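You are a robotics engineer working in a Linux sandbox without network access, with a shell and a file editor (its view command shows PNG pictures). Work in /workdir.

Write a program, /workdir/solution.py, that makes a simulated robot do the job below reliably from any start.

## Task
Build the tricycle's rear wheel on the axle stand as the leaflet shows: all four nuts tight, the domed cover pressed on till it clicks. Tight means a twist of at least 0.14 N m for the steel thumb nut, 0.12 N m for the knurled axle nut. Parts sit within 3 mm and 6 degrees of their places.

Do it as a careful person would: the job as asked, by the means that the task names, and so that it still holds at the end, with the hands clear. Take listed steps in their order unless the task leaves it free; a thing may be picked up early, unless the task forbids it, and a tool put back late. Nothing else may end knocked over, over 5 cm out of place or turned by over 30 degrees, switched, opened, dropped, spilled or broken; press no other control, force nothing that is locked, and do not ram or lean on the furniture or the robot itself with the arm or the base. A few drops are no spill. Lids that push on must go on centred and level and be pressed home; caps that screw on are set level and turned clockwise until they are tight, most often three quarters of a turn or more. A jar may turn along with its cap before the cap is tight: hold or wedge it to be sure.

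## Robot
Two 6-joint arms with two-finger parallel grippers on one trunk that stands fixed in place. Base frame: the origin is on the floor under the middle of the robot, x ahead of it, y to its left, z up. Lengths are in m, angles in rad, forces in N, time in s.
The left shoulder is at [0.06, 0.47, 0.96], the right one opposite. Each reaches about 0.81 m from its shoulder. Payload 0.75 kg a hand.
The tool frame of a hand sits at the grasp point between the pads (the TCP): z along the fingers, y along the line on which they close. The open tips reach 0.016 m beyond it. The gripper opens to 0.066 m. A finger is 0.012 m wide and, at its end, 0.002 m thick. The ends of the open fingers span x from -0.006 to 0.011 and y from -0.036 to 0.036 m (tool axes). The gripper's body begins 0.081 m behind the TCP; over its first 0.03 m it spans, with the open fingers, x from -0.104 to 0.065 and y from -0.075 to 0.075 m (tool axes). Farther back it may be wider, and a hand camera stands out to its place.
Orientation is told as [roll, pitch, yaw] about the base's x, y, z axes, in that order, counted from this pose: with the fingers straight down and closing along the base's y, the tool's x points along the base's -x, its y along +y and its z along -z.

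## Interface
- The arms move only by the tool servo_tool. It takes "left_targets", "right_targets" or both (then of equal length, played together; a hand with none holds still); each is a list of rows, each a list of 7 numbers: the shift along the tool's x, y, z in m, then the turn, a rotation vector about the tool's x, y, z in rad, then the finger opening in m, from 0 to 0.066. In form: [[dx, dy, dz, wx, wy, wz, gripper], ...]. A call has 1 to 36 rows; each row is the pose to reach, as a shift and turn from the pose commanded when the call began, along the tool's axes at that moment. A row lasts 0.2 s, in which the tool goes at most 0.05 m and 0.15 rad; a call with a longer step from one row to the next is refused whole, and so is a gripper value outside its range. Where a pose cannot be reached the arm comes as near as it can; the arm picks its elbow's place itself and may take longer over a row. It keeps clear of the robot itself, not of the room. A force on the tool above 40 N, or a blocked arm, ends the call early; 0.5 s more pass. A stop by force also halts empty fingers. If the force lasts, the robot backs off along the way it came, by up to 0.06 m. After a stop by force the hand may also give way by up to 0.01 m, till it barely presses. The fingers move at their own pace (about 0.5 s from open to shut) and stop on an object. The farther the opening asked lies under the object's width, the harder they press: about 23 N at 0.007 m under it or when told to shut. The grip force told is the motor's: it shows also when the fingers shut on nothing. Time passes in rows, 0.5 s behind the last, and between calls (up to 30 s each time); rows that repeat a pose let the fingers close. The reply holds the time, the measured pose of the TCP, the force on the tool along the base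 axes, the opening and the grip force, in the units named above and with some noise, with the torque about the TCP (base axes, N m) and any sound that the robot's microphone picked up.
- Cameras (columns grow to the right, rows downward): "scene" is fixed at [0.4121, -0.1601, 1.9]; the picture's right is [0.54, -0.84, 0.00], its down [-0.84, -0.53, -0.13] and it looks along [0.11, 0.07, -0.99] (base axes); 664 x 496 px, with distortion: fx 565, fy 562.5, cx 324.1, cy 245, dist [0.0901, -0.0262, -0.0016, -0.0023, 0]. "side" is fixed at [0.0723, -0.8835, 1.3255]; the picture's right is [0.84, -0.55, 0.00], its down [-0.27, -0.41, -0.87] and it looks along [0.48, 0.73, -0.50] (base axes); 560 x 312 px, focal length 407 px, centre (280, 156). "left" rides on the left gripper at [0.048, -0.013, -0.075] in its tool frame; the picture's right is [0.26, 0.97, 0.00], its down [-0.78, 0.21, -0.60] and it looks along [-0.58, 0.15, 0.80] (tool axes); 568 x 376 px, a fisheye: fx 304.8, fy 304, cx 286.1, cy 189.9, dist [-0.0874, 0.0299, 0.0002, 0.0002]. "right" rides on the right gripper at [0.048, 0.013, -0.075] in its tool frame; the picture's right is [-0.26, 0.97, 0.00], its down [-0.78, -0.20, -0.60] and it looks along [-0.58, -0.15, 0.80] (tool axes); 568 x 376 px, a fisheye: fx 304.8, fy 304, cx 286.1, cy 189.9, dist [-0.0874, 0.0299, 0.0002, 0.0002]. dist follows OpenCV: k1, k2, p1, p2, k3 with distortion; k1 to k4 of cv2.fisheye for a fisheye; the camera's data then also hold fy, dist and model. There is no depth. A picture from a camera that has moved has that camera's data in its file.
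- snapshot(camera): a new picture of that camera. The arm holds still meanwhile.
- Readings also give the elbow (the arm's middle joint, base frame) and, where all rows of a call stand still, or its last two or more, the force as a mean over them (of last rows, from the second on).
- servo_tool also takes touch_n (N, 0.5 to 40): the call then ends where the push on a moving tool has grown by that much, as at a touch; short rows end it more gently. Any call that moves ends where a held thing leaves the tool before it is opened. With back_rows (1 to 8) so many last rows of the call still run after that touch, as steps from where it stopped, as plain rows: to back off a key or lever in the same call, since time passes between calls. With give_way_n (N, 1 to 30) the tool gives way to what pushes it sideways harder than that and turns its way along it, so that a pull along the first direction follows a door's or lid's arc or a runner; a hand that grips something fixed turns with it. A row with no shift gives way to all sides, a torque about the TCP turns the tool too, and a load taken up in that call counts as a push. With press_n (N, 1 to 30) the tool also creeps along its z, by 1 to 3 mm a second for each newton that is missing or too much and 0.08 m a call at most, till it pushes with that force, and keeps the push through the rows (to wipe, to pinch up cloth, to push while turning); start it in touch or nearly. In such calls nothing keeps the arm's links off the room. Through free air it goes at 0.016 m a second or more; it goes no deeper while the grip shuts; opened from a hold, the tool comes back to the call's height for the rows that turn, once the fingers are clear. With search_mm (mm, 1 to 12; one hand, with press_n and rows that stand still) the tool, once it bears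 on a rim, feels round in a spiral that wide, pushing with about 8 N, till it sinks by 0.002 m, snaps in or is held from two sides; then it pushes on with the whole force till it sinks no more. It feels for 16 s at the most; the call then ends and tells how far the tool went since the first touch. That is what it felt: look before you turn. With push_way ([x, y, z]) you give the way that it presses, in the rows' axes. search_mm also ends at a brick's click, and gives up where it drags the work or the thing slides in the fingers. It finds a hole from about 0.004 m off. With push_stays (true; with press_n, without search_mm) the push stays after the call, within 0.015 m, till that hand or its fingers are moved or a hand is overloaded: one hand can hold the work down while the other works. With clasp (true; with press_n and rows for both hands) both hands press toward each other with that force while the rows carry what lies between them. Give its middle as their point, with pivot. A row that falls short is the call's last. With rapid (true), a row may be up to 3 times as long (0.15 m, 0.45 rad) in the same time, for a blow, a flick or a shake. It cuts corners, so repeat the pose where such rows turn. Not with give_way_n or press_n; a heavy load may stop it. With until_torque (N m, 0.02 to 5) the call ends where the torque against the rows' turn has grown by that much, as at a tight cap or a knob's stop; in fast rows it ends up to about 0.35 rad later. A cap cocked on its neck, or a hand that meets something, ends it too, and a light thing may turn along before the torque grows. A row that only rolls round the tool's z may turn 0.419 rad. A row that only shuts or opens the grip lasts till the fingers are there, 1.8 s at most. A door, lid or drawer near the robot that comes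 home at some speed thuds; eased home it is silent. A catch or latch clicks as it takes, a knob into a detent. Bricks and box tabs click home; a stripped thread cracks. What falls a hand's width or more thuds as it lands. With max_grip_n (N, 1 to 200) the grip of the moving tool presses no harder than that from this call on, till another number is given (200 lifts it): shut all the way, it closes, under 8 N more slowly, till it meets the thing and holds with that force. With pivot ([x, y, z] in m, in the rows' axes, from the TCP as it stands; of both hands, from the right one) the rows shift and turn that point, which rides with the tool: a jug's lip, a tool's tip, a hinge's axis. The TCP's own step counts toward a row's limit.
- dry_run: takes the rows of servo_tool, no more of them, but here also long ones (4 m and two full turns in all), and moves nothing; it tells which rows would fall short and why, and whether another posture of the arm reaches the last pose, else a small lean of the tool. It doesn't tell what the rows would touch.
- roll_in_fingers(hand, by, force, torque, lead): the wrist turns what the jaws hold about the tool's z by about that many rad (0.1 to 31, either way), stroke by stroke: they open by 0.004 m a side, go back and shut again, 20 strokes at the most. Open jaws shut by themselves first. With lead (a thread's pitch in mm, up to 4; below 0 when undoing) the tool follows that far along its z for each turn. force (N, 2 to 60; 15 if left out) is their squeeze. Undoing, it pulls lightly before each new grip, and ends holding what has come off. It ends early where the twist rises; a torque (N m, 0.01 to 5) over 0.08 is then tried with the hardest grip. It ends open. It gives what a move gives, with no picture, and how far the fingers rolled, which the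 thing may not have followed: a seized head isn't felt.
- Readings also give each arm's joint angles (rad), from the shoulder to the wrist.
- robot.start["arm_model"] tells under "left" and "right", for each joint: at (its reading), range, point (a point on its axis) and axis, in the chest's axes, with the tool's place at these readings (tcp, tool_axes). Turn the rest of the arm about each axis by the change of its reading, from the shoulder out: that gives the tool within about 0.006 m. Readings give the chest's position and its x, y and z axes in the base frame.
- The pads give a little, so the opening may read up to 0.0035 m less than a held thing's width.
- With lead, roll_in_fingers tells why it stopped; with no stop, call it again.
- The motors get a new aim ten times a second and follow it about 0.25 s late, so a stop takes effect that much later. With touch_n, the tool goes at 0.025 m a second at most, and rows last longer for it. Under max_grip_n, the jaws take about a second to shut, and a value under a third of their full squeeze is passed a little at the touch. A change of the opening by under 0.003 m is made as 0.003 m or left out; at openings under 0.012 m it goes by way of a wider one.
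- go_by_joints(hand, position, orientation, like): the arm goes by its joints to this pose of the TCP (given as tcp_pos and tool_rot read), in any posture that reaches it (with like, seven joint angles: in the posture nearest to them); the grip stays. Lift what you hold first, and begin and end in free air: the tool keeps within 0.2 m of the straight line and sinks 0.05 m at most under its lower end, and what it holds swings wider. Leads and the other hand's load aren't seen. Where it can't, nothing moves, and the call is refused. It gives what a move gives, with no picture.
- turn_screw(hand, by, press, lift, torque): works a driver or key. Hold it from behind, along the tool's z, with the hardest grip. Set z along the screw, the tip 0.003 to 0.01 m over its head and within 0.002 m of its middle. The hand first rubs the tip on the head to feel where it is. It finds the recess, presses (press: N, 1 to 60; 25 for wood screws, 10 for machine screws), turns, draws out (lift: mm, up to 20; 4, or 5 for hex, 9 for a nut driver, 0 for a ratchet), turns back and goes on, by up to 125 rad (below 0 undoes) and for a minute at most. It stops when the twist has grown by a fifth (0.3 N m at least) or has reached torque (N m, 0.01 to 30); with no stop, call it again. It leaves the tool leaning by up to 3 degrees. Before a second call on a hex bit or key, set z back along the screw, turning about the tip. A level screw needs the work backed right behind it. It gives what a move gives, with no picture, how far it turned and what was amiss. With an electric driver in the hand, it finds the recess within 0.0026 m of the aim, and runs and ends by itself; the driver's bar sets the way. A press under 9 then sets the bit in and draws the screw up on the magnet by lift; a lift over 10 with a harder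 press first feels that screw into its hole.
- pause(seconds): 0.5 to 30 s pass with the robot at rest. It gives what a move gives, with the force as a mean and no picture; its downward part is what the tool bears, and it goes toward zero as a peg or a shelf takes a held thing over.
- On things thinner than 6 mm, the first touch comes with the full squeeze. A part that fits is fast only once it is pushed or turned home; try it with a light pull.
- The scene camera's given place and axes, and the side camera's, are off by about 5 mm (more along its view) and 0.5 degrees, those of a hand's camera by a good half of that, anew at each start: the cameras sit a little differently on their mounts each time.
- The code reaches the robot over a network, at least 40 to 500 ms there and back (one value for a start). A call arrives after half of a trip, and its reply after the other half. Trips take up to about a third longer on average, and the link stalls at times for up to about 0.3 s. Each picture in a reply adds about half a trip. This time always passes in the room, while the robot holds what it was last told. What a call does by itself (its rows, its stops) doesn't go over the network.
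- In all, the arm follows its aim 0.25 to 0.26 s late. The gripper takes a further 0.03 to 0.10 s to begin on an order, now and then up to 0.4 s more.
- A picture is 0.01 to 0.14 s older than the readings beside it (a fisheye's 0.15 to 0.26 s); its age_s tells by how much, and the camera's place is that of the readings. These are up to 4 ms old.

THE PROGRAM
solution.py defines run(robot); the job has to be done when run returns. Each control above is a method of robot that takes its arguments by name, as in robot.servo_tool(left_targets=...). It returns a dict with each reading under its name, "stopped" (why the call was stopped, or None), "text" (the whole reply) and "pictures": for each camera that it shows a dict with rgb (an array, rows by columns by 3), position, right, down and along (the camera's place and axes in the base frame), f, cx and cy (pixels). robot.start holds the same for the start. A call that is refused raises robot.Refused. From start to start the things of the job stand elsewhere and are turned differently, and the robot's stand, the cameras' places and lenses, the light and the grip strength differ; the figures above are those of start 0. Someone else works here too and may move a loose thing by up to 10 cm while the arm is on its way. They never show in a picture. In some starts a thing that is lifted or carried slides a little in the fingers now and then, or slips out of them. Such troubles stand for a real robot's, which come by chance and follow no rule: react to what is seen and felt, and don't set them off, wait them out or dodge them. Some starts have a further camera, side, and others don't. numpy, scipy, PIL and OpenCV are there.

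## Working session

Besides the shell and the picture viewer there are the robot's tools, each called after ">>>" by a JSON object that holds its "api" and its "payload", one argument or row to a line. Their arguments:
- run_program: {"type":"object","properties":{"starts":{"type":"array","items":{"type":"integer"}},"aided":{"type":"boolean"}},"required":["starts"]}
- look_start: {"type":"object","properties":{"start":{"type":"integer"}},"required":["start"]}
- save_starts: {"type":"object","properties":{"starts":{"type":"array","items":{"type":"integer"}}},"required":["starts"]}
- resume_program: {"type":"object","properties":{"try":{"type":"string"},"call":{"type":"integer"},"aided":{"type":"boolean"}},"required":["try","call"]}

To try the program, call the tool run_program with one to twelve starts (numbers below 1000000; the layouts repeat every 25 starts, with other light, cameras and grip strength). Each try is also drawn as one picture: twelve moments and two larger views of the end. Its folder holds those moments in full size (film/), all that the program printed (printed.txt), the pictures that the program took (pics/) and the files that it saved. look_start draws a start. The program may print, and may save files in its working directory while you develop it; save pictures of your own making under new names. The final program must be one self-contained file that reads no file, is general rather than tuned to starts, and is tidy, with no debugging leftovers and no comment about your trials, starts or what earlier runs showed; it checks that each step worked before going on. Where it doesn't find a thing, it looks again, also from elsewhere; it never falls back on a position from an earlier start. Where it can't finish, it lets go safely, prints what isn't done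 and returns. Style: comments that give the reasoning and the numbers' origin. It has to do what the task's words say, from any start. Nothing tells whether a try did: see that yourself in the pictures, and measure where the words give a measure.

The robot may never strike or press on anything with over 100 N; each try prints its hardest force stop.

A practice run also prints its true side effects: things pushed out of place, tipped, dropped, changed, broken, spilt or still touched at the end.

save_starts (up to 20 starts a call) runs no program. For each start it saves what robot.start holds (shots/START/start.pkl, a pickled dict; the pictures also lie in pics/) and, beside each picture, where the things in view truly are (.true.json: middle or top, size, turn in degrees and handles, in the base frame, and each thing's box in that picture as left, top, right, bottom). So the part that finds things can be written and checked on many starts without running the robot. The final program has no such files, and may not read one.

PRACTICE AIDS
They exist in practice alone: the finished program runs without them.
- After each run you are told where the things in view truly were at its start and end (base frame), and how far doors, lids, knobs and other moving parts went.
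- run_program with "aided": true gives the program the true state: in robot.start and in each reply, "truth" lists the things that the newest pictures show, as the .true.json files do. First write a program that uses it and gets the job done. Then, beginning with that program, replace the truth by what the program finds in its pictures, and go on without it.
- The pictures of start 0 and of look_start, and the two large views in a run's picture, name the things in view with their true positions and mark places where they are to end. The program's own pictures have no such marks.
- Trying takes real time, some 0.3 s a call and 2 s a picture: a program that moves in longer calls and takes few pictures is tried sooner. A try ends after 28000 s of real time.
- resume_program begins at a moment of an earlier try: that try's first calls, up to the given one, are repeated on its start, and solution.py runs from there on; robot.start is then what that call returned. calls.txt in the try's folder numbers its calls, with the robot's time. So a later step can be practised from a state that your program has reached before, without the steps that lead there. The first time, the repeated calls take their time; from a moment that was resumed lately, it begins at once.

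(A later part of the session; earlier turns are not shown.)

```bash
cd /workdir; cat src/h_job.py
```

```text
# ------------------------------------------------------------ building the wheel

ORDER = ("collar", "studded disc", "tyre", "drilled disc", "thumb nut", "thumb nut", "thumb nut",
         "bush", "washer", "axle nut", "cover")     # as on the leaflet
# Height of each part's underside over the board, in mm, from the stack of the parts' sizes: where it
# meets what it goes on, where it is far enough on to slide down by itself, where it then sits, where it ends.
MEETS, GUIDED, SITS, HOME = (dict(zip(dict.fromkeys(ORDER), heights)) for heights in np.array([
    (92.8, 83.8, 24.3, 24.3), (92.8, 83.8, 36.3, 36.3), (48.5, 44.5, 39.4, 39.4), (67.7, 58.7, 50.3, 50.3),
    (64, 61.2, 58.3, 53.3), (92.8, 83.8, 58.3, 58.3), (92.8, 83.8, 76.3, 76.3), (92.8, 91, 89.3, 81.8),
    (95, 86.4, 83.4, 82.3)]).T * MM)
NUTS = {"thumb nut": (0.8 * MM, 0.14), "axle nut": (1.25 * MM, 0.12)}     # pitch (M5, M8), twist asked
SEATED = 2.2 * MM       # the task allows 3 mm; a picture gives a height to about 0.7 mm
# Studs are told by their angle from the side of the wheel that is nearest to the right shoulder.
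IN_REACH = 66 * DEG     # a nut can be set on a stud this far round
QUICK = 0.3             # rad a row, in the open fingers' swing back round a nut
WORK_ANGLE = 8 * DEG    # here the hand can swing round a thumb nut without meeting the axle


class Job(Handler):
    """Builds the wheel. A seat is a part's pose in the wheel's frame, so it follows stand and wheel."""

    def __init__(self, robot):
        super().__init__(robot)
        self.thumb_nuts = []    # the seats of those that are tight

    def start(self):
        for arm in self.arms:
            known = arm.calibrate_mount(self.robot.start["pictures"][arm.side])
            self.rest(arm)
            if not known and not arm.calibrate_mount(self.picture(arm.side)):
                print(f"The {arm.side} fingers don't show clearly; going by the camera's given place.")
        cameras = ["scene"] * 2 + ["side"] * ("side" in self.robot.start["pictures"])
        if not any(map(self.find_board, cameras)):
            raise Trouble("the board with the axle stand is nowhere to be seen")
        self.survey()
        self.make_room()

    def make_room(self):
        """Small parts that lie close behind the stand are moved while a hand can still get at them."""
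        for kind in [body.kind for body in self.loose if body.kind in SMALL and self.screened(body.middle)]:
            try:
                part = self.locate(kind)
                _, arm, held = max(self.first_grasps(part, False), key=lambda way: way[0], default=(0, None, None))
                if arm:
                    self.pick(arm, part, held)
            except Trouble as trouble:
                print(f"Left for later: {trouble}.")
                self.recover()
            self.empty_hands()

    # Seats.

    def on_wheel(self, seat, height):
        """Where a part is that is lined up with its seat, with its underside at that height."""
        return Body(seat.kind, np.r_[seat.p[:2], height], seat.R).borne_by(self.wheel.p, self.wheel.R)

    def angle_of(self, seat):
        return wrap(azimuth_of(self.wheel.R @ seat.p) - azimuth_of(self.right.shoulder - self.axle))

    def free_studs(self):
        seats = [Body("thumb nut", np.r_[stud * MM, 0]) for stud in STUDS]
        return [seat for seat in seats if all(norm((seat.p - nut.p)[:2]) > 0.01 for nut in self.thumb_nuts)]

    def seats(self, kind):
        """All the ways in which a part may sit."""
        places = [np.zeros(3)]
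        if kind == "thumb nut":
            places = [seat.p for seat in self.free_studs() if abs(self.angle_of(seat)) < IN_REACH + 10 * DEG]
        return [Body(kind, place + UP * SITS[kind], turn(UP * spin))
                for place in places for spin in (SPINS[::12] if kind == "drilled disc" else SPINS)]

    # Putting a part on.

    def hand_at(self, seat, height):
        part = self.on_wheel(seat, height)
        return hand_for(self.right.held, part.p, part.R)

    def height(self):
        """Of the held part's underside over the board."""
        return self.held(self.right)[0].p[2] - self.axle[2]

    def check_stand(self):
        """Chance lays under 0.2 of an outline on edges. After three setbacks the fixed camera is believed."""
        if self.stand.seen > 60 and self.stand.match < 0.22 and self.setbacks < 3:
            raise Mishap("the stand is not where it was")

    def off_seat(self, seat):
        return norm((self.held(self.right)[0].p - self.on_wheel(seat, 0).p)[:2])

    def line_up(self, seat):
        """Bring the held part to just over its seat, correcting by eye on the way down."""
        arm, meets = self.right, MEETS[seat.kind]
        if self.height() < meets + 3 * MM and self.off_seat(seat) < 0.01:
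            arm.rise(meets + 6 * MM - self.height(), rest=2)
        else:
            self.cross_to(arm, *self.hand_at(seat, CROSSING))
        for gap in np.array([7, 3, 3, 3]) * MM:
            self.check_hold(arm)
            self.check_stand()
            p, R = self.hand_at(seat, meets + gap)
            tolerance = np.array([0.6, 0.6, 1.8]) * MM
            if gap < 5 * MM and norm((arm.pose()[0] - p) / tolerance) < 1.6:
                break
            arm.settle(p, R, tolerance, 5, 0.008)

    def wiggle(self, seat, radius):
        """Stir the held part round its seat under a light push (4 N), so that it finds its way on."""
        arm, height, path = self.right, self.height(), []
        for share in np.arange(1, 17) / 16:
            shift = radius * np.sin(np.pi * share) * heading(4 * np.pi * share)
            spin = radius / STUD_CIRCLE * np.sin(2 * np.pi * share) * (seat.kind == "drilled disc")
            part = self.on_wheel(seat, height)
            path.append(arm.solve(*hand_for(arm.held, part.p + shift, turn(UP * spin) @ part.R)) + arm.dip(6 * MM))
        arm.follow(path, rest=2, free=False)

    def slide_on(self, seat):
        """Lower the held part in steps so short that the soft arm presses 7 N at most if it catches."""
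        arm, sits, radii = self.right, SITS[seat.kind], [2.5 * MM, 1.5 * MM]
        while self.height() > sits + 1.5 * MM:
            goal = max(self.height() - 10 * MM, sits - 3 * MM)
            arm.move(*self.hand_at(seat, goal), 0.004, rest=2, free=False)
            if self.height() > max(goal + 4 * MM, sits + 1.5 * MM):
                if not radii:
                    break
                self.wiggle(seat, radii.pop())

    def put_on(self, seat):
        """Put the held part on its seat and let go of it."""
        arm, kind = self.right, seat.kind
        for _ in range(3):
            self.line_up(seat)
            arm.sounds = ""
            self.slide_on(seat)
            self.check_hold(arm)
            self.check_stand()
            if self.height() < GUIDED[kind] and self.off_seat(seat) < 0.3 * RADIUS[kind]:
                break
        else:
            arm.rise(MEETS[kind] + 0.01 - self.height())
            self.set_down(arm)
            raise Mishap(f"the {kind} would not go on")
        if kind in NUTS:    # a short twist starts the thread
            place = self.on_wheel(seat, self.height() - 1 * MM).p
            self.glide(arm.held, place, bearing(arm.pose()[1]) - 15 * DEG, free=False)
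        if kind == "cover":
            self.press((8, 12, 16))
        self.let_go(arm, kind)

    # Nuts and cover.

    def turned_to(self, seat, angle, height):
        """Reckon with the wheel turned so that a stud is at that angle; gives the seat's place then."""
        if seat.kind == "thumb nut":
            self.wheel.R = turn(UP * (angle - self.angle_of(seat))) @ self.wheel.R
        return self.on_wheel(seat, height).p

    def hand_on(self, held, place, azimuth):
        """The hand's pose on an upright part at that place, facing that way."""
        return hand_for(held, place, turn(UP * (azimuth - bearing(held.R.T))))

    def sweep(self, held, place, most):
        """The widest clockwise swing that the hand has round a nut: its merit, first and last azimuth."""
        azimuths = azimuth_of(place - self.right.shoulder) + np.linspace(most, -most, 19)
        eases = np.array([self.ease(self.right, *self.hand_on(held, place, azimuth), GRIPS[held.kind][0] + SPARE,
                                    rise=0.01) for azimuth in azimuths])
        best = (0,) + (bearing(self.right.pose()[1]),) * 2
        for free, run in itertools.groupby(range(19), key=lambda i: eases[i] > 0.03):
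            run = list(run)
            first, last = azimuths[run[0]], azimuths[run[-1]]
            best = max(best, (free * (first - last + 0.5 * eases[run].mean()), first, last), key=lambda way: way[0])
        return best

    def glide(self, held, place, azimuth, **options):
        """Swing the hand about a nut's axis, while the nut goes round the axle to `place`."""
        arm, middle = self.right, pinched(held)
        (p0, R0), (p1, R1) = arm.pose(), self.hand_on(held, place, azimuth)
        swung = wrap(bearing(R1) - bearing(R0))
        lean = rotvec(turn(-UP * swung) @ R1 @ R0.T)
        start, end = p0 + R0 @ middle - self.axle, p1 + R1 @ middle - self.axle
        round_axle = wrap(azimuth_of(end) - azimuth_of(start)) * (held.kind == "thumb nut")
        end, path, step = turn(-UP * round_axle) @ end, [], QUICK if options.get("rapid") else 0.125
        for s in eased(int(max(abs(swung), abs(round_axle), norm(lean)) / step) + 1):
            R = turn(UP * swung * s) @ turn(lean * s) @ R0
            path.append(arm.solve(self.axle + turn(UP * round_axle * s) @ (start + (end - start) * s) - R @ middle, R))
        return arm.follow(path, **options)

    def come_round(self, held, seat, height, azimuth):
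        """Bring the open fingers down round a nut that is on its seat."""
        arm = self.right
        arm.opening = GRIPS[seat.kind][0] + SPARE
        self.cross_to(arm, *self.hand_on(held, self.on_wheel(seat, height + 25 * MM).p, azimuth))
        self.look(arm, *([] if seat in self.thumb_nuts else [self.on_wheel(seat, height)]))
        self.check_stand()
        for over, step in ((16 * MM, 0.012), (0, 0.006)):
            arm.settle(*self.hand_on(held, self.on_wheel(seat, height + over).p, azimuth), 1.5 * MM, 3, step)

    def turn_wheel(self, seat, height, by):
        """Turn the wheel by a thumb nut, hand and wheel as one."""
        arm, start = self.right, self.on_wheel(seat, height).p
        end, outward = self.axle + turn(UP * by) @ (start - self.axle), azimuth_of(start - arm.shoulder)

        def ease(held, azimuth):
            return min(self.ease(arm, *self.hand_on(held, start, azimuth), GRIPS[seat.kind][0] + SPARE),
                       arm.slack(*self.hand_on(held, end, azimuth + by)) / 0.3)

        held, azimuth = max(itertools.product([grasp(seat.kind, 0, slant) for slant in SLANTS],
                                              outward - by / 2 + np.arange(-30, 31, 10) * DEG),
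                            key=lambda way: ease(*way))
        self.come_round(held, seat, height, azimuth)
        self.close_on(arm, seat.kind)
        self.glide(held, end, azimuth + by - 3 * DEG, free=False)     # any twist left over tightens
        self.let_go_of_nut(held, seat)
        self.look(arm)

    def bring_free_stud(self):
        for _ in range(4):
            free = min(map(self.angle_of, self.free_studs()), key=abs)
            if abs(free) < IN_REACH:
                return
            seat = min(self.thumb_nuts, key=lambda seat: abs(self.angle_of(seat)))
            angle = self.angle_of(seat)
            goal = np.clip(angle - free + np.sign(free) * 50 * DEG, -72 * DEG, 72 * DEG)
            self.turn_wheel(seat, HOME["thumb nut"], goal - angle)
        raise Trouble("the wheel does not turn to a free stud")

    def follow_nut(self, held, seat, height):
        """The hand tells where a gripped nut has got to, and with it the wheel; gives the nut's place."""
        p, R = self.right.pose()
        return self.turned_to(seat, self.angle_of(held.borne_by(p, R).within(self.wheel.p, self.wheel.R)), height)

    def let_go_of_nut(self, held, seat):
        self.follow_nut(held, seat, 0)
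        self.let_go(self.right, seat.kind)

    def screw(self, seat, height):
        """Run a nut down stroke by stroke and tighten it."""
        arm, kind = self.right, seat.kind
        (pitch, twist), home, width = NUTS[kind], HOME[kind], GRIPS[kind][0]
        if kind == "thumb nut" and abs(self.angle_of(seat) - WORK_ANGLE) > 15 * DEG:
            self.turn_wheel(seat, height, WORK_ANGLE - self.angle_of(seat))
        place = self.on_wheel(seat, home).p
        _, first, last, held = max(((*self.sweep(held, place, 45 * DEG), held)
                                    for held in (grasp(kind, 0, slant) for slant in SLANTS)), key=lambda way: way[0])
        if first - last < 20 * DEG:
            raise Trouble(f"there is no room to turn the {kind}")
        self.come_round(held, seat, height, first)
        # A free nut takes under 0.07 N m. Once it bears, two strokes go well beyond the twist asked, or
        # until the fingers slip; more follow until one shows that twist.
        advance, firm = pitch * (first - last) / (2 * np.pi), 0
        for count in range(int(1.4 * (height - home + 1 * MM) / advance) + 18):
            height = max(height - advance, home)
            place = self.turned_to(seat, WORK_ANGLE, height)
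            limit = (0.07, 0.2, 0.2, twist, twist, twist, twist)[firm % 7]
            # Slowly: in a quick stroke the wrist lags, and the hand drags the loose stand along.
            bears = not self.glide(held, place - UP * 0.7 * MM, last, free=False, opening=0, until_torque=limit)
            self.check_grip(arm, kind)
            if bears and firm == 14:
                print(f"The {kind} is as tight as the fingers get it, but they slip before that twist shows.")
            if bears and (limit == twist or firm == 14):
                return self.let_go_of_nut(held, seat)
            firm += firm % 7 > 0 or bears
            if firm:    # a nut that bears drags the wheel round; fingers that open less bring it back
                arm.push(0)
            else:
                place = self.follow_nut(held, seat, height)
            self.glide(held, place, first, opening=width + (SPARE / 2 if firm else SPARE), rapid=True)
            if norm((arm.pose()[0] - self.hand_on(held, place, first)[0])[:2]) > 12 * MM:
                raise Mishap(f"the fingers caught on something beside the {kind}")
            if count % 5 == 4 and not firm:
                nut = self.gauge(self.look(arm, self.on_wheel(seat, height)), seat)
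                height = np.clip((height + nut.p[2] - self.axle[2]) / 2, home, SITS[kind]) if nut else height
            arm.settle(*self.hand_on(held, self.on_wheel(seat, height).p, first), 2.5 * MM, 4, 0.006)
        arm.rise(HOVER)
        raise Mishap(f"the {kind} does not get tight")

    def press(self, forces):
        """Push straight down, harder and harder, until the cover clicks."""
        for force in forces:
            if not self.clicked():
                self.right.push(-UP * force)

    def clicked(self):
        return "snap" in self.right.sounds or "click" in self.right.sounds

    def press_dome(self, seat):
        """Where the fingers slid on the cover's wall, their shut tips press on its top."""
        arm, top = self.right, self.on_wheel(seat, SITS["cover"] + HEIGHT["cover"]).p
        outward = azimuth_of(top - arm.shoulder)
        ways = [leaning(outward, slant) for slant in SLANTS]
        R = max(ways, key=lambda R: min(arm.slack(top + UP * 0.03 - R @ PINCH, R), 0.15) - 0.1 * R[2, 2])
        tip = TIP_CORNERS[(TIP_CORNERS @ R[2]).argmin()]
        arm.opening = 0
        self.cross_to(arm, top + UP * 25 * MM - R @ tip, R)
        arm.settle(top + UP * 3 * MM - R @ tip, R, 1.5 * MM, 3, 0.008)
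        arm.move(top - UP * 3 * MM - R @ tip, R, 0.003, free=False)
        self.press((10, 15, 20, 25, 30))
        self.let_go(arm, "cover")

    # Checking.

    def gauge(self, view, seat):
        """The part as the view shows it, anywhere on its way down to its seat; None if it isn't there."""
        others = self.things()
        heights = np.arange(HOME[seat.kind], MEETS[seat.kind] + 2 * MM, 0.7 * MM)
        parts = [self.on_wheel(seat, height) for height in heights]
        # Its play and the view's error add up to about 2 mm.
        parts.sort(key=lambda part: -shifted_to_edges(view, view.edges(), part, 2.1 * MM, 0.7 * MM, others))
        for part in parts[:4]:
            if part.kind == "studded disc":     # it may have spun on its way down
                spun_to_edges(view, part, others, np.arange(-60, 60, 1.5) * DEG)
            fit([view], [expect(part, (0.7 * MM, 0.7 * MM, 1.5 * MM), 0.03)], (3, 2, 1.5), others)
        part = max(parts[:4], key=evidence)
        part.views = [view]
        return part if part.seen > 15 and part.match > 0.4 and part.all_round > 0.25 else None

    def seated(self, part):
        return part.p[2] - self.axle[2] < SITS[part.kind] + SEATED and part.tilt < 5 * DEG

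    def inspect(self, seat):
        """See where a part is that was let go on its seat. Bad news is checked from two more places."""
        expected, parts = self.on_wheel(seat, SITS[seat.kind]), []
        for attempt in range(3):
            view = (self.look_at(self.right, expected.middle, 0.12 + RADIUS[seat.kind], 2 * attempt - 2) if attempt
                    else self.look(self.right, expected))
            parts += filter(None, [view and self.gauge(view, seat)])
            part = max(parts, key=lambda part: part.all_round + 0.2 * part.views[0].placed, default=None)
            if part and self.seated(part):
                break
        if part and part.kind == "studded disc":
            self.wheel.R = turn(UP * azimuth_of(part.R[:, 0]))
        return part

    def enter(self, seat):
        """Count a part as built. From now on it is a landmark; the tyre, with its play, only hides."""
        kind, place = seat.kind, np.r_[seat.p[:2], HOME[seat.kind]]
        names = ("tubes",) if kind == "tyre" else ("tubes", "rings", "walls")
        self.stand.shape = self.stand.shape.joined(seat.shape, place, True, names)
        self.wheel.shape = self.wheel.shape.joined(seat.shape, place, False, names)
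        self.built.append(kind)
        self.setbacks, self.failed = 0, []
        self.thumb_nuts += [seat] * (kind == "thumb nut")
        alike = sorted((body for body in self.loose if body.kind == kind), key=lambda body: -body.merit)
        self.loose = [body for body in self.loose if body not in alike[ORDER.count(kind) - self.built.count(kind):]]

    def recover(self):
        """After a mishap: note what has fallen from the fingers, get them clear, and see where the stand is."""
        self.setbacks += 1
        for arm in self.arms:
            with contextlib.suppress(Mishap):
                arm.push(0)
            if arm.held and arm.width < GRIPS[arm.held.kind][0] - 6 * MM:
                place, kind, arm.held = self.held(arm)[0].middle, arm.held.kind, None
                self.loose.append(Body(kind, np.r_[place[:2], self.floor(place)]))
            with contextlib.suppress(Mishap):
                if not arm.held:
                    arm.grip(arm.width + SPARE)
                if arm.pose()[0][2] < self.board.p[2] + CROSSING + 0.02:
                    arm.rise(HOVER)
        if any(norm((arm.pose()[0] - self.axle)[:2]) < 0.15 for arm in self.arms):
            with contextlib.suppress(Mishap):
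                self.find_stand()

    def mount(self, kind):
        """One part, from finding it to seeing it home; after a mishap, from wherever it then is."""
        seat, started, fast, tight = None, False, False, False
        for _ in range(12):
            try:
                holding = self.right.held or self.left.held
                if holding or seat is None:
                    if kind == "thumb nut" and not holding:
                        self.bring_free_stud()
                    seat, started = self.take(kind, self.seats(kind)), False
                    self.put_on(seat)
                    started = kind in NUTS      # a pull at a nut on its thread would lift the whole stand
                clicked = kind == "cover" and self.clicked()
                part = self.inspect(seat)
                height = part.p[2] - self.axle[2] if part else HOME[kind]
                if not (part or fast or clicked):
                    seat = None
                elif not (started or fast or clicked or self.seated(part)):
                    arm, held = self.choose_grasp(part, self.seats(kind))
                    self.pick(arm, part, held)
                elif kind in NUTS and not (tight and height < HOME[kind] + SEATED):
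                    fast = True     # from now on it is there, even where a picture fails to show it
                    self.screw(seat, np.clip(height, HOME[kind], SITS[kind]))
                    tight = True
                elif kind == "cover" and not clicked:
                    self.press_dome(seat)
                else:
                    return self.enter(seat)
            except Mishap as mishap:
                print(f"Trying again: {mishap}.")
                self.recover()
        raise Trouble(f"the {kind} could not be fitted")

    def empty_hands(self):
        for arm, _ in itertools.product(self.arms, range(3)):
            try:
                if arm.held:
                    self.set_down(arm)
            except Mishap:
                self.recover()

    def finish(self):
        """Leave nothing in the hands, and take them out of the way."""
        self.empty_hands()
        for arm in self.arms:
            self.rest(arm)


def run(robot):
    job = Job(robot)
    try:
        job.start()
        for kind in ORDER:
            job.mount(kind)
        print("The wheel is built: four nuts tight, the cover clicked home.")
    except (Trouble, robot.Refused) as trouble:
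        print(f"Stopped: {trouble}. Not done: {', '.join(ORDER[len(job.built):])}.")
    try:
        job.finish()
    except (Trouble, robot.Refused) as trouble:
        print(f"The hands could not be cleared: {trouble}.")
```

```bash
cd /workdir; cat src/f_bench.py
```

```text
# ------------------------------------------------------------- what lies where

WORK_AREA = (0.23, 0.57)    # half sizes, about the board's middle, of where parts are sought


class Bench:
    """The robot's picture of the work place, and the looking that keeps it true."""

    def __init__(self, robot):
        self.robot = robot
        self.left, self.right = self.arms = [Arm(robot, side) for side in ("left", "right")]
        self.board = self.pegs = None
        self.overseer = None    # the fixed camera that found the board: its name, place and axes
        self.stand = None       # with all that is built round the axle
        self.wheel = None       # what is built off the axle and can spin about it: studs, holes, thumb nuts
        self.loose, self.built = [], []     # the loose parts; the kinds of the built ones
        self.strange = []       # places where something showed that could not be made out

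    @property
    def axle(self):
        return self.stand.p

    def other(self, arm):
        return self.left if arm is self.right else self.right

    def on_board(self, p):
        """How far (m) inside the board's edge a place is, and the way out over the nearest edge."""
        local = (p - self.board.p) @ self.board.R
        inside = BOARD_HALF - np.abs(local[:2])
        i = inside.argmin()
        return inside[i], self.board.R[:, i] * np.sign(local[i])

    def floor(self, p):
        """The height of what lies under a point: the wheel's dish, the stand's foot, the board or the table."""
        x, y, z = np.abs((p - self.axle) @ self.stand.R) / MM
        if "drilled disc" in self.built and np.hypot(x, y) < 63 and z > 53:
            return self.board.p[2] + 53 * MM
        if x < 50 and y < 65 and z > 14.6:
            return self.board.p[2] + 14.6 * MM
        return self.board.p[2] - (BOARD_THICKNESS if self.on_board(p)[0] < 0 else 0)

    def headroom(self, X, margin):
        """Least height of these points over the table, or over the board taken `margin` wider."""
        local = (X - self.board.p) @ self.board.R
        return (local[:, 2] + BOARD_THICKNESS * (np.abs(local[:, :2]) > BOARD_HALF + margin).any(1)).min()

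    def held(self, arm):
        return [arm.held.borne_by(*arm.pose())] if arm.held else []

    def standing(self):
        return [self.stand, self.pegs] + [self.wheel] * ("studded disc" in self.built) + self.loose

    def things(self, but=None):
        return [body for body in self.standing() if body is not but] + self.held(self.left) + self.held(self.right)

    # Room for the hand.

    def clearance(self, arm, p, R, opening, but=None):
        """Least distance from the hand at this pose to the table, the things on it and the robot's base."""
        X = p + hand_points(opening) @ R.T
        ahead, _, up = ((X - self.board.p) @ self.board.R).T
        gap = min(self.headroom(X, 3 * MM) + 6 * MM,    # fingertips may come close; their height is planned apart
                  (0.197 + 0.5 * up - ahead).min(),     # the leaflet leans back from 4 cm behind the board
                  arm.base_gap(p, R) - 4 * MM)
        for body in self.standing():
            if body is not but and norm(body.p - p) < 0.3:
                gap = min(gap, body.shape.distance((X - body.p) @ body.R).min())
        return gap

    def rest(self, arm):
        """Up and back beside the trunk, clear of the other arm's work and the scene camera's view."""
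        p = np.array([0.24, 0.33 * np.sign(arm.shoulder[1]), 0.98])
        if norm(arm.pose()[0] - p) > 0.04:
            self.cross_to(arm, p, leaning(0.5 * azimuth_of(p - arm.shoulder), 0), rest=0)

    def cross_to(self, arm, p, R, rest=2):
        """Go to a pose over everything that stands in the way."""
        here, axes = arm.pose()
        for lift in np.arange(0, 0.2, 0.015):
            level = min(here[2], p[2]) + lift
            over = [np.r_[point[:2], max(point[2], level)] for point in (here, p)]
            start, end = arm.solve(over[0], axes), arm.solve(over[1], R)
            if all(self.clear_way(arm, *arm.pose(q)) for q in arm.arc(start, end, 0.01)[1:-2]):
                break
        up, down = over[0][2] - here[2], over[1][2] - p[2]
        path = arm.line(over[0], axes, min(up / 2.5, 0.03)) if up > 1 * MM else []
        path += arm.arc(start, end)
        # The way down ends gently, or the arm would still be sinking when a picture is taken.
        path += arm.line(p, R, min(down / 2.5, 0.025), (over[1], R)) if down > 1 * MM else []
        arm.follow(path, rest)

    def clear_way(self, arm, p, R):
        """Whether a hand in passing, and what it holds, keeps a safe distance from everything."""
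        if self.stand is None:
            return p[2] > 0.9
        if arm.held:
            kind, axes = arm.held.kind, R @ arm.held.R
            angle = np.arange(24) * np.pi / 12
            ring = RADIUS[kind] * np.c_[np.cos(angle), np.sin(angle), 0 * angle]
            X = p + R @ arm.held.p + np.vstack([ring * s for s in (0, 0.25, 0.5, 0.75, 1)]) @ axes.T
            if X[:, 2].min() < self.board.p[2] + 0.012 or any(
                    body.shape.distance((X - body.p) @ body.R).min() < 0.013
                    for body in self.standing()):
                return False
        openings = (arm.width, max(arm.width, arm.opening))     # the fingers may open on the way
        return p[2] > self.board.p[2] + 0.035 and all(self.clearance(arm, p, R, width) > 0.018 for width in openings)

    # Looking.

    def picture(self, camera):
        return self.robot.snapshot(camera=camera)["pictures"][camera]

    def look(self, arm, *hiders):
        """A picture from the hand, its pose fitted to the board, the stand and the wheel so far."""
        view = arm.snapshot()
        self.place(arm, view, hiders)
        return view

    def place(self, arm, view, hiders=()):
        """Fit the view to the landmarks; if they lie on its edges, the arm learns from that."""
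        cov, hiders, trials = arm.error_cov, list(hiders) + self.held(self.left) + self.held(self.right), []
        # The stand is loose on the board, and a hand at work on it may shift it.
        near = norm((arm.pose(view.q)[0] - self.axle)[:2]) < 0.12
        for lost in (0, 0.3):       # the second time as if the arm's errors had changed by that share
            arm.error_cov = cov + np.diag(np.r_[lost * ERROR_SIZES[:12], np.zeros(6)]) ** 2
            view.assumed = arm.expect_view(view), arm.error_cov
            starts = [copy.copy(view)]
            if np.trace(view.cov[3:, 3:]) > (0.25 * DEG) ** 2:  # enough to take one edge for its neighbour
                starts.append(copy.copy(view))
                align_by_wood(starts[-1], self.board, self.standing() + hiders)
            best = max((self.fitted(start, hiders, near) for start in starts), key=evidence)
            trials.append((evidence(best, lost / 10), best))
            if near and any(mark.seen > 20 and mark.match < 0.6 for mark in (best.stand, best.wheel)):
                # The search slides the stand on the board; a wrong height needs tries of its own.
                for start, up in [(view, 0), (best, 0)] + [(view, 5 * MM), (view, -5 * MM)] * (lost > 0):
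                    trial = copy.copy(view)
                    trial.p, trial.R = start.p + UP * up, start.R
                    trials.append((evidence(self.fitted(trial, hiders, near, True), lost / 10 + 0.01), trial))
            best = max(trials, key=lambda trial: trial[0])[1]
            if best.match > 0.5:
                break
        self.stand.match, self.stand.seen = best.stand.match, best.stand.seen
        # A soft picture shows about 0.4 of the outlines; a wrong pose lays under 0.3 on edges.
        if best.seen > 40 and best.match > 0.33:
            view.__dict__.update(best.__dict__, placed=True)
            prior, arm.error_cov = view.assumed
            arm.learn(view, prior)
            self.set_stand(view.stand.p, azimuth_of(view.stand.R[:, 0]), azimuth_of(view.wheel.R[:, 0]))
        else:
            arm.error_cov = cov
            arm.expect_view(view)
            view.prior, view.match, view.seen = None, 0, 0

    def fitted(self, view, hiders, touched, search=False):
        """One try at placing a view, along with the stand and the wheel, which spins at a touch."""
        stand, wheel = view.stand, view.wheel = self.stand.copy(), self.wheel.copy()
        if search:
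            shifted_to_edges(view, view.edges(), stand, 10 * MM, 1 * MM, hiders)
            wheel.p = stand.p
        play = 0.7 * MM if touched else 0.15 * MM
        marks = [self.board, self.pegs, expect(stand, (play, play, 0.05 * MM), 0.0005, play / 0.15)]
        if "studded disc" in self.built:
            if norm(view.p - self.axle) < 0.3:
                spun_to_edges(view, wheel, [stand] + hiders, np.arange(-1, 1.01, 0.025 if search else 0.125)
                              * (60 if search else 12) * DEG)
            marks.append(expect(wheel, (0.7 * MM, 0.7 * MM, 0.3 * MM), 0.004, 0.02))
        # Loose parts tie the pictures together where little else shows, but only loosely.
        near = [body for body in self.loose if norm(body.p - view.p) < 0.3 and body.resting]
        marks += [expect(body.copy(), (1 * MM, 1 * MM, 0.3 * MM), 0.003, 0.02) for body in near]
        fit([view], marks, (4, 3, 2, 1.5), [body for body in self.loose if body not in near] + hiders)
        return view

    def set_stand(self, place, yaw, spin):
        self.stand.p = self.wheel.p = np.r_[place[:2], self.board.p[2]]
        self.stand.R, self.wheel.R = turn(UP * yaw), turn(UP * spin)

    def look_at(self, arm, point, distance, attempt=0):
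        """Look at a point from `distance` or a little more, as steeply as the arm can; each attempt from a new side."""
        leans, turns = (-0.15, 0.05, 0.25, 0.45, 0.65), np.roll((0, 0.3, -0.3, 0.6, -0.6), -attempt)
        # Just short of the fingertips, the picture is free on both sides.
        sight = unit(np.array([-0.42, 0.0, 0.9]))
        outward = azimuth_of(point - arm.shoulder)
        for far, lean, off in itertools.product((distance, distance + 0.03, distance + 0.06), leans, turns):
            R = leaning(0.7 * outward + off, lean)
            p = point - R @ (arm.mount()[0] + far * sight)
            if arm.slack(p, R) > 0.04 and self.clearance(arm, p, R, WIDE_OPEN) > 0.025:
                self.rest(self.other(arm))
                arm.opening = WIDE_OPEN
                self.cross_to(arm, p, R)
                return self.look(arm)
        return None

    def recognise(self, view, place, kinds, least=0.45):
        """The part of one of these kinds that best explains the edges near a place, or None.

        `least`: the share of its outline that has to lie on edges, in every direction.
        """
        others = [body for body in self.things() if body not in self.loose or norm((body.middle - place)[:2]) > 0.02]
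        # A lying part is tried at headings so close that its ends move 4 px from one to the next.
        guesses, step = [], np.clip(4 * norm(place - view.p) / view.focal[0] / (10 * MM), 10 * DEG, 30 * DEG)
        for kind in kinds:
            for body, resting in self.guesses(kind, place, step):
                odds = 1 if body.tilt < 0.01 else 0.85 if body.tilt < 3 else 0.75    # most parts stand upright
                merit = shifted_to_edges(view, view.edges(), body, 12 * MM, 1.5 * MM, others)
                guesses.append((merit * odds, odds, resting, body))
        best, tried = None, []
        for merit, odds, resting, body in sorted(guesses, key=lambda guess: -guess[0]):
            if merit <= 0 or len(tried) == 8 or any(
                    kind == body.kind and axis @ body.axis > 0.95 and norm(middle - body.middle) < 3 * MM
                    for kind, axis, middle in tried):
                continue
            tried.append((body.kind, body.axis, body.middle))
            self.refine(body, [view], resting, others, (4, 3, 2, 1.5))
            if body.kind.endswith("disc"):
                spun_to_edges(view, body, others, np.arange(-60, 60, 1.5) * DEG)
                self.refine(body, [view], resting, others, (2, 1.5))
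            body.merit = (body.all_round - least + 0.1) * body.seen * odds
            outline = body.p + body.shape.outline(UP, 2 * MM)[0] @ body.R.T
            sunk = not resting and self.headroom(outline, -2 * MM) < -2.5 * MM
            if (body.seen > 15 and body.all_round > least and not sunk and colour_fits(view, body)
                    and (best is None or body.merit > best.merit)):
                best = body
        return best

    def guesses(self, kind, place, step):
        """The ways in which a part may lie at a place, each with whether it stands flat."""
        inside, outward = self.on_board(place)
        top, radius, half = self.board.p[2], RADIUS[kind], HEIGHT[kind] / 2
        floors = [z for z, there in ((top, inside > -0.012), (top - BOARD_THICKNESS, inside < 0.012 - radius)) if there]
        floors += [self.floor(place)] * int(self.floor(place) > top)
        poses = [(floor + half, UP, True) for floor in floors]
        if kind == "washer":
            poses.append((top + PEG_SHOULDER + half, UP, True))
        if kind in ("thumb nut", "bush"):
            poses += [(floor + half, -UP, True) for floor in floors]
        if kind in SMALL and radius < 0.015:
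            full = np.pi if kind in EITHER_WAY_UP else 2 * np.pi
            # Of two like ends, the top is the one that fell outwards, off the board.
            ways = azimuth_of(outward) + np.arange(-full / 2, full / 2, step)
            poses += [(floor + radius, heading(way), False) for floor in floors for way in ways]
        if -radius - 0.012 < inside < 0.014:    # over half off the board, resting on its edge
            for tilt in (np.arcsin(min(BOARD_THICKNESS / (share * radius), 0.7)) for share in (1, 1.7)):
                poses.append((top - BOARD_THICKNESS + radius * np.sin(tilt) + half * np.cos(tilt),
                              UP * np.cos(tilt) + outward * np.sin(tilt), False))
        for z, axis, resting in poses:
            yield Body(kind, np.r_[place[:2], z] - axis * half, swing(UP, axis)), resting

    def refine(self, body, views, resting, others, reaches=(3, 2, 1.5), steady=False):
        """Fit a loose part; one that stands flat keeps its height and stays level."""
        spin = 0.1 if body.kind.endswith("disc") else 0.01
        if resting or steady:
            expect(body, (0.01, 0.01, 0.4 * MM if resting else 1 * MM), 0.005, spin)
        else:
            expect(body, (0.01, 0.01, 2 * MM), 0.2)
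        fit(views, [body], reaches, others)
        body.resting = resting

    def note(self, body):
        """Enter a part that was seen, unless a clearer sighting speaks against it."""
        rivals = [old for old in self.loose if norm(old.middle - body.middle) < 0.018]
        left = COUNT.get(body.kind, 1) - self.built.count(body.kind)
        alike = sorted((old for old in self.loose if old.kind == body.kind and old not in rivals),
                       key=lambda old: -old.merit)
        rivals += alike[max(left - 1, 0):]
        if left and all(body.merit > old.merit for old in rivals):
            self.loose = [old for old in self.loose if old not in rivals] + [body]
            self.strange += [old.middle for old in rivals]
        else:
            self.strange.append(body.middle)

    def doubtful(self):
        """The places where something showed that no known part accounts for."""
        self.strange = [place for i, place in enumerate(self.strange)
                        if all(norm((place - other)[:2]) > 0.02 for other in self.strange[:i])
                        and all(norm((place - body.middle)[:2]) > RADIUS[body.kind] + 0.008 for body in self.loose)]
        return self.strange

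    def missing(self):
        """The kinds of which a part is not accounted for."""
        known = self.built + [body.kind for body in self.loose + self.held(self.left) + self.held(self.right)]
        return [kind for kind in BIG + SMALL if known.count(kind) < COUNT.get(kind, 1)]

    def nearer_arm(self, place):
        return self.right if norm((place - self.right.shoulder)[:2]) < 0.72 else self.left

    def spot_small(self, view):
        """Note all small parts that a hand's picture shows."""
        plane = Body("board", self.board.p + UP * 0.01, self.board.R)
        for score, place in blobs(view, plane, WORK_AREA):
            around = place + np.array([(0, 0, 0), (1, 0, 0), (-1, 0, 0), (0, 1, 0), (0, -1, 0)]) * 6 * MM
            if not any(body.shape.blocks((around - body.p) @ body.R, (view.p - body.p) @ body.R).sum() > 3
                       for body in self.things() if body.kind not in SMALL):
                body = self.recognise(view, place, SMALL)
                if body:
                    self.note(body)
                elif score > 0.17:
                    self.strange.append(place)

    def spot_fallen(self, view):
        """Note a missing small part that lies on the stand's foot or in the wheel's dish."""
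        kinds = [kind for kind in self.missing() if kind in SMALL]
        for radius, count in ((30 * MM, 9), (50 * MM, 15)):     # places about 2 cm apart
            for angle in np.arange(count) * 2 * np.pi / count:
                place = self.axle + radius * heading(angle) + UP * 0.1
                body = self.recognise(view, np.r_[place[:2], self.floor(place) + 0.01], kinds)
                if body and body.seen > 50 and self.floor(body.middle) > self.board.p[2] and all(
                        mark.shape.distance((body.middle[None] - mark.p) @ mark.R)[0] > 2 * MM
                        for mark in self.standing() if mark not in self.loose):     # and is not a built one
                    self.note(body)

    def spot_big(self, view, kinds=BIG):
        plane = Body("board", self.board.p + UP * 0.012, self.board.R)
        for group in (("tyre",), ("studded disc", "drilled disc")):
            for _, place in colour_places(view, group[0], plane, WORK_AREA) if set(group) & set(kinds) else ():
                body = norm((place - self.axle)[:2]) > 0.1 and self.recognise(view, place, group)
                if body:
                    self.note(body)

    def survey(self):
        """Look over the whole board with both hands, and from other places while parts are missing."""
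        self.strange = []
        for attempt, (x, shift) in enumerate(((-0.09, 0), (-0.03, 0.08), (-0.12, -0.08))):
            for arm, stations in ((self.right, (0.03, -0.15, -0.33)), (self.left, (0.16, 0.34))):
                views = [self.look_at(arm, self.board.p + self.board.R @ (x, shift + y, 0), 0.3) for y in stations]
                for view in filter(None, views):
                    self.place(arm, view)   # again, with what the later pictures have taught
                    if view.placed:
                        self.spot_big(view)
                        self.spot_small(view)
            for place in sorted(self.doubtful(), key=lambda place: -self.on_board(place)[0])[:4]:
                view = self.missing() and self.look_at(self.nearer_arm(place), place, 0.15)
                if view and view.placed:
                    self.spot_small(view)
            view = self.missing() and self.look_at(self.right, self.axle + UP * 0.05, 0.19, 2 * attempt)
            if view and view.placed:
                self.spot_fallen(view)
            if not self.missing():
                return

    def find_board(self, camera):
        """Fit the board and the stand to a fixed camera's picture; they then define the bench's frame."""
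        picture = self.picture(camera)
        view = View(picture, colour_cast(picture))
        reach = Body("board", (0.55, 0, 0.75))     # the area before the robot, at the height of a table
        _, place, yaw = max(((*best, yaw) for yaw in np.arange(-30, 31, 3) * DEG
                             for best in colour_places(view, "board", reach, (0.55, 0.9), yaw)[:1]),
                            key=lambda found: found[0], default=(0, None, 0))
        if place is None:
            return False
        fixture = Body("fixture", place, turn(UP * yaw))
        shifted_to_edges(view, view.edges(), fixture, 0.03, 0.003)
        fit([view], [expect(fixture, (0.02, 0.02, 0.005), 0.002, 0.05)], (8, 5, 3, 2, 1.5))
        # The board is level, which the camera's given pose misses by a little.
        fixture.R = turn(UP * azimuth_of(fixture.R[:, 0]))
        fit([expect(view, 0.008, 0.7 * DEG)], [expect(fixture, (0.01, 0.01, 1e-5), 1e-4, 0.05)], (3, 2, 1.5))
        if fixture.all_round < 0.4:
            return False
        self.board, self.pegs, self.stand, self.wheel = (
            Body(kind, place).borne_by(fixture.p, fixture.R)
            for kind, place in (("board", np.zeros(3)), ("pegs", PEG), ("stand", AXLE), ("wheel", AXLE)))
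        self.overseer = camera, view.p, view.R
        self.spot_big(view)
        return True

    def find_stand(self):
        """Seek the stand with the fixed camera, as far round as someone may have moved it."""
        for arm in self.arms:
            self.rest(arm)
        picture = self.picture(self.overseer[0])
        view = View(picture, colour_cast(picture))
        _, view.p, view.R = self.overseer
        trials = []
        for turned, reach in [(0, 0)] + [(turned * DEG, 0.11) for turned in (0, -8, 8, -16, 16)]:
            stand = self.stand.copy()
            stand.R = turn(UP * turned) @ stand.R
            shifted_to_edges(view, view.edges(), stand, reach, 2 * MM)
            fit([view], [expect(stand, (3 * MM, 3 * MM, 0.1 * MM), 0.001, 0.05)], (3, 2, 1.5))
            trials.append((stand.all_round - reach - 0.2 * abs(turned), turned, stand))     # less change is likelier
        _, turned, stand = max(trials, key=lambda trial: trial[0])
        if stand.all_round > 0.3 and norm(stand.p - self.axle) > 9 * MM:    # up to there, the hands see it better
            self.set_stand(stand.p, azimuth_of(stand.R[:, 0]), azimuth_of(self.wheel.R[:, 0]) + turned)
```

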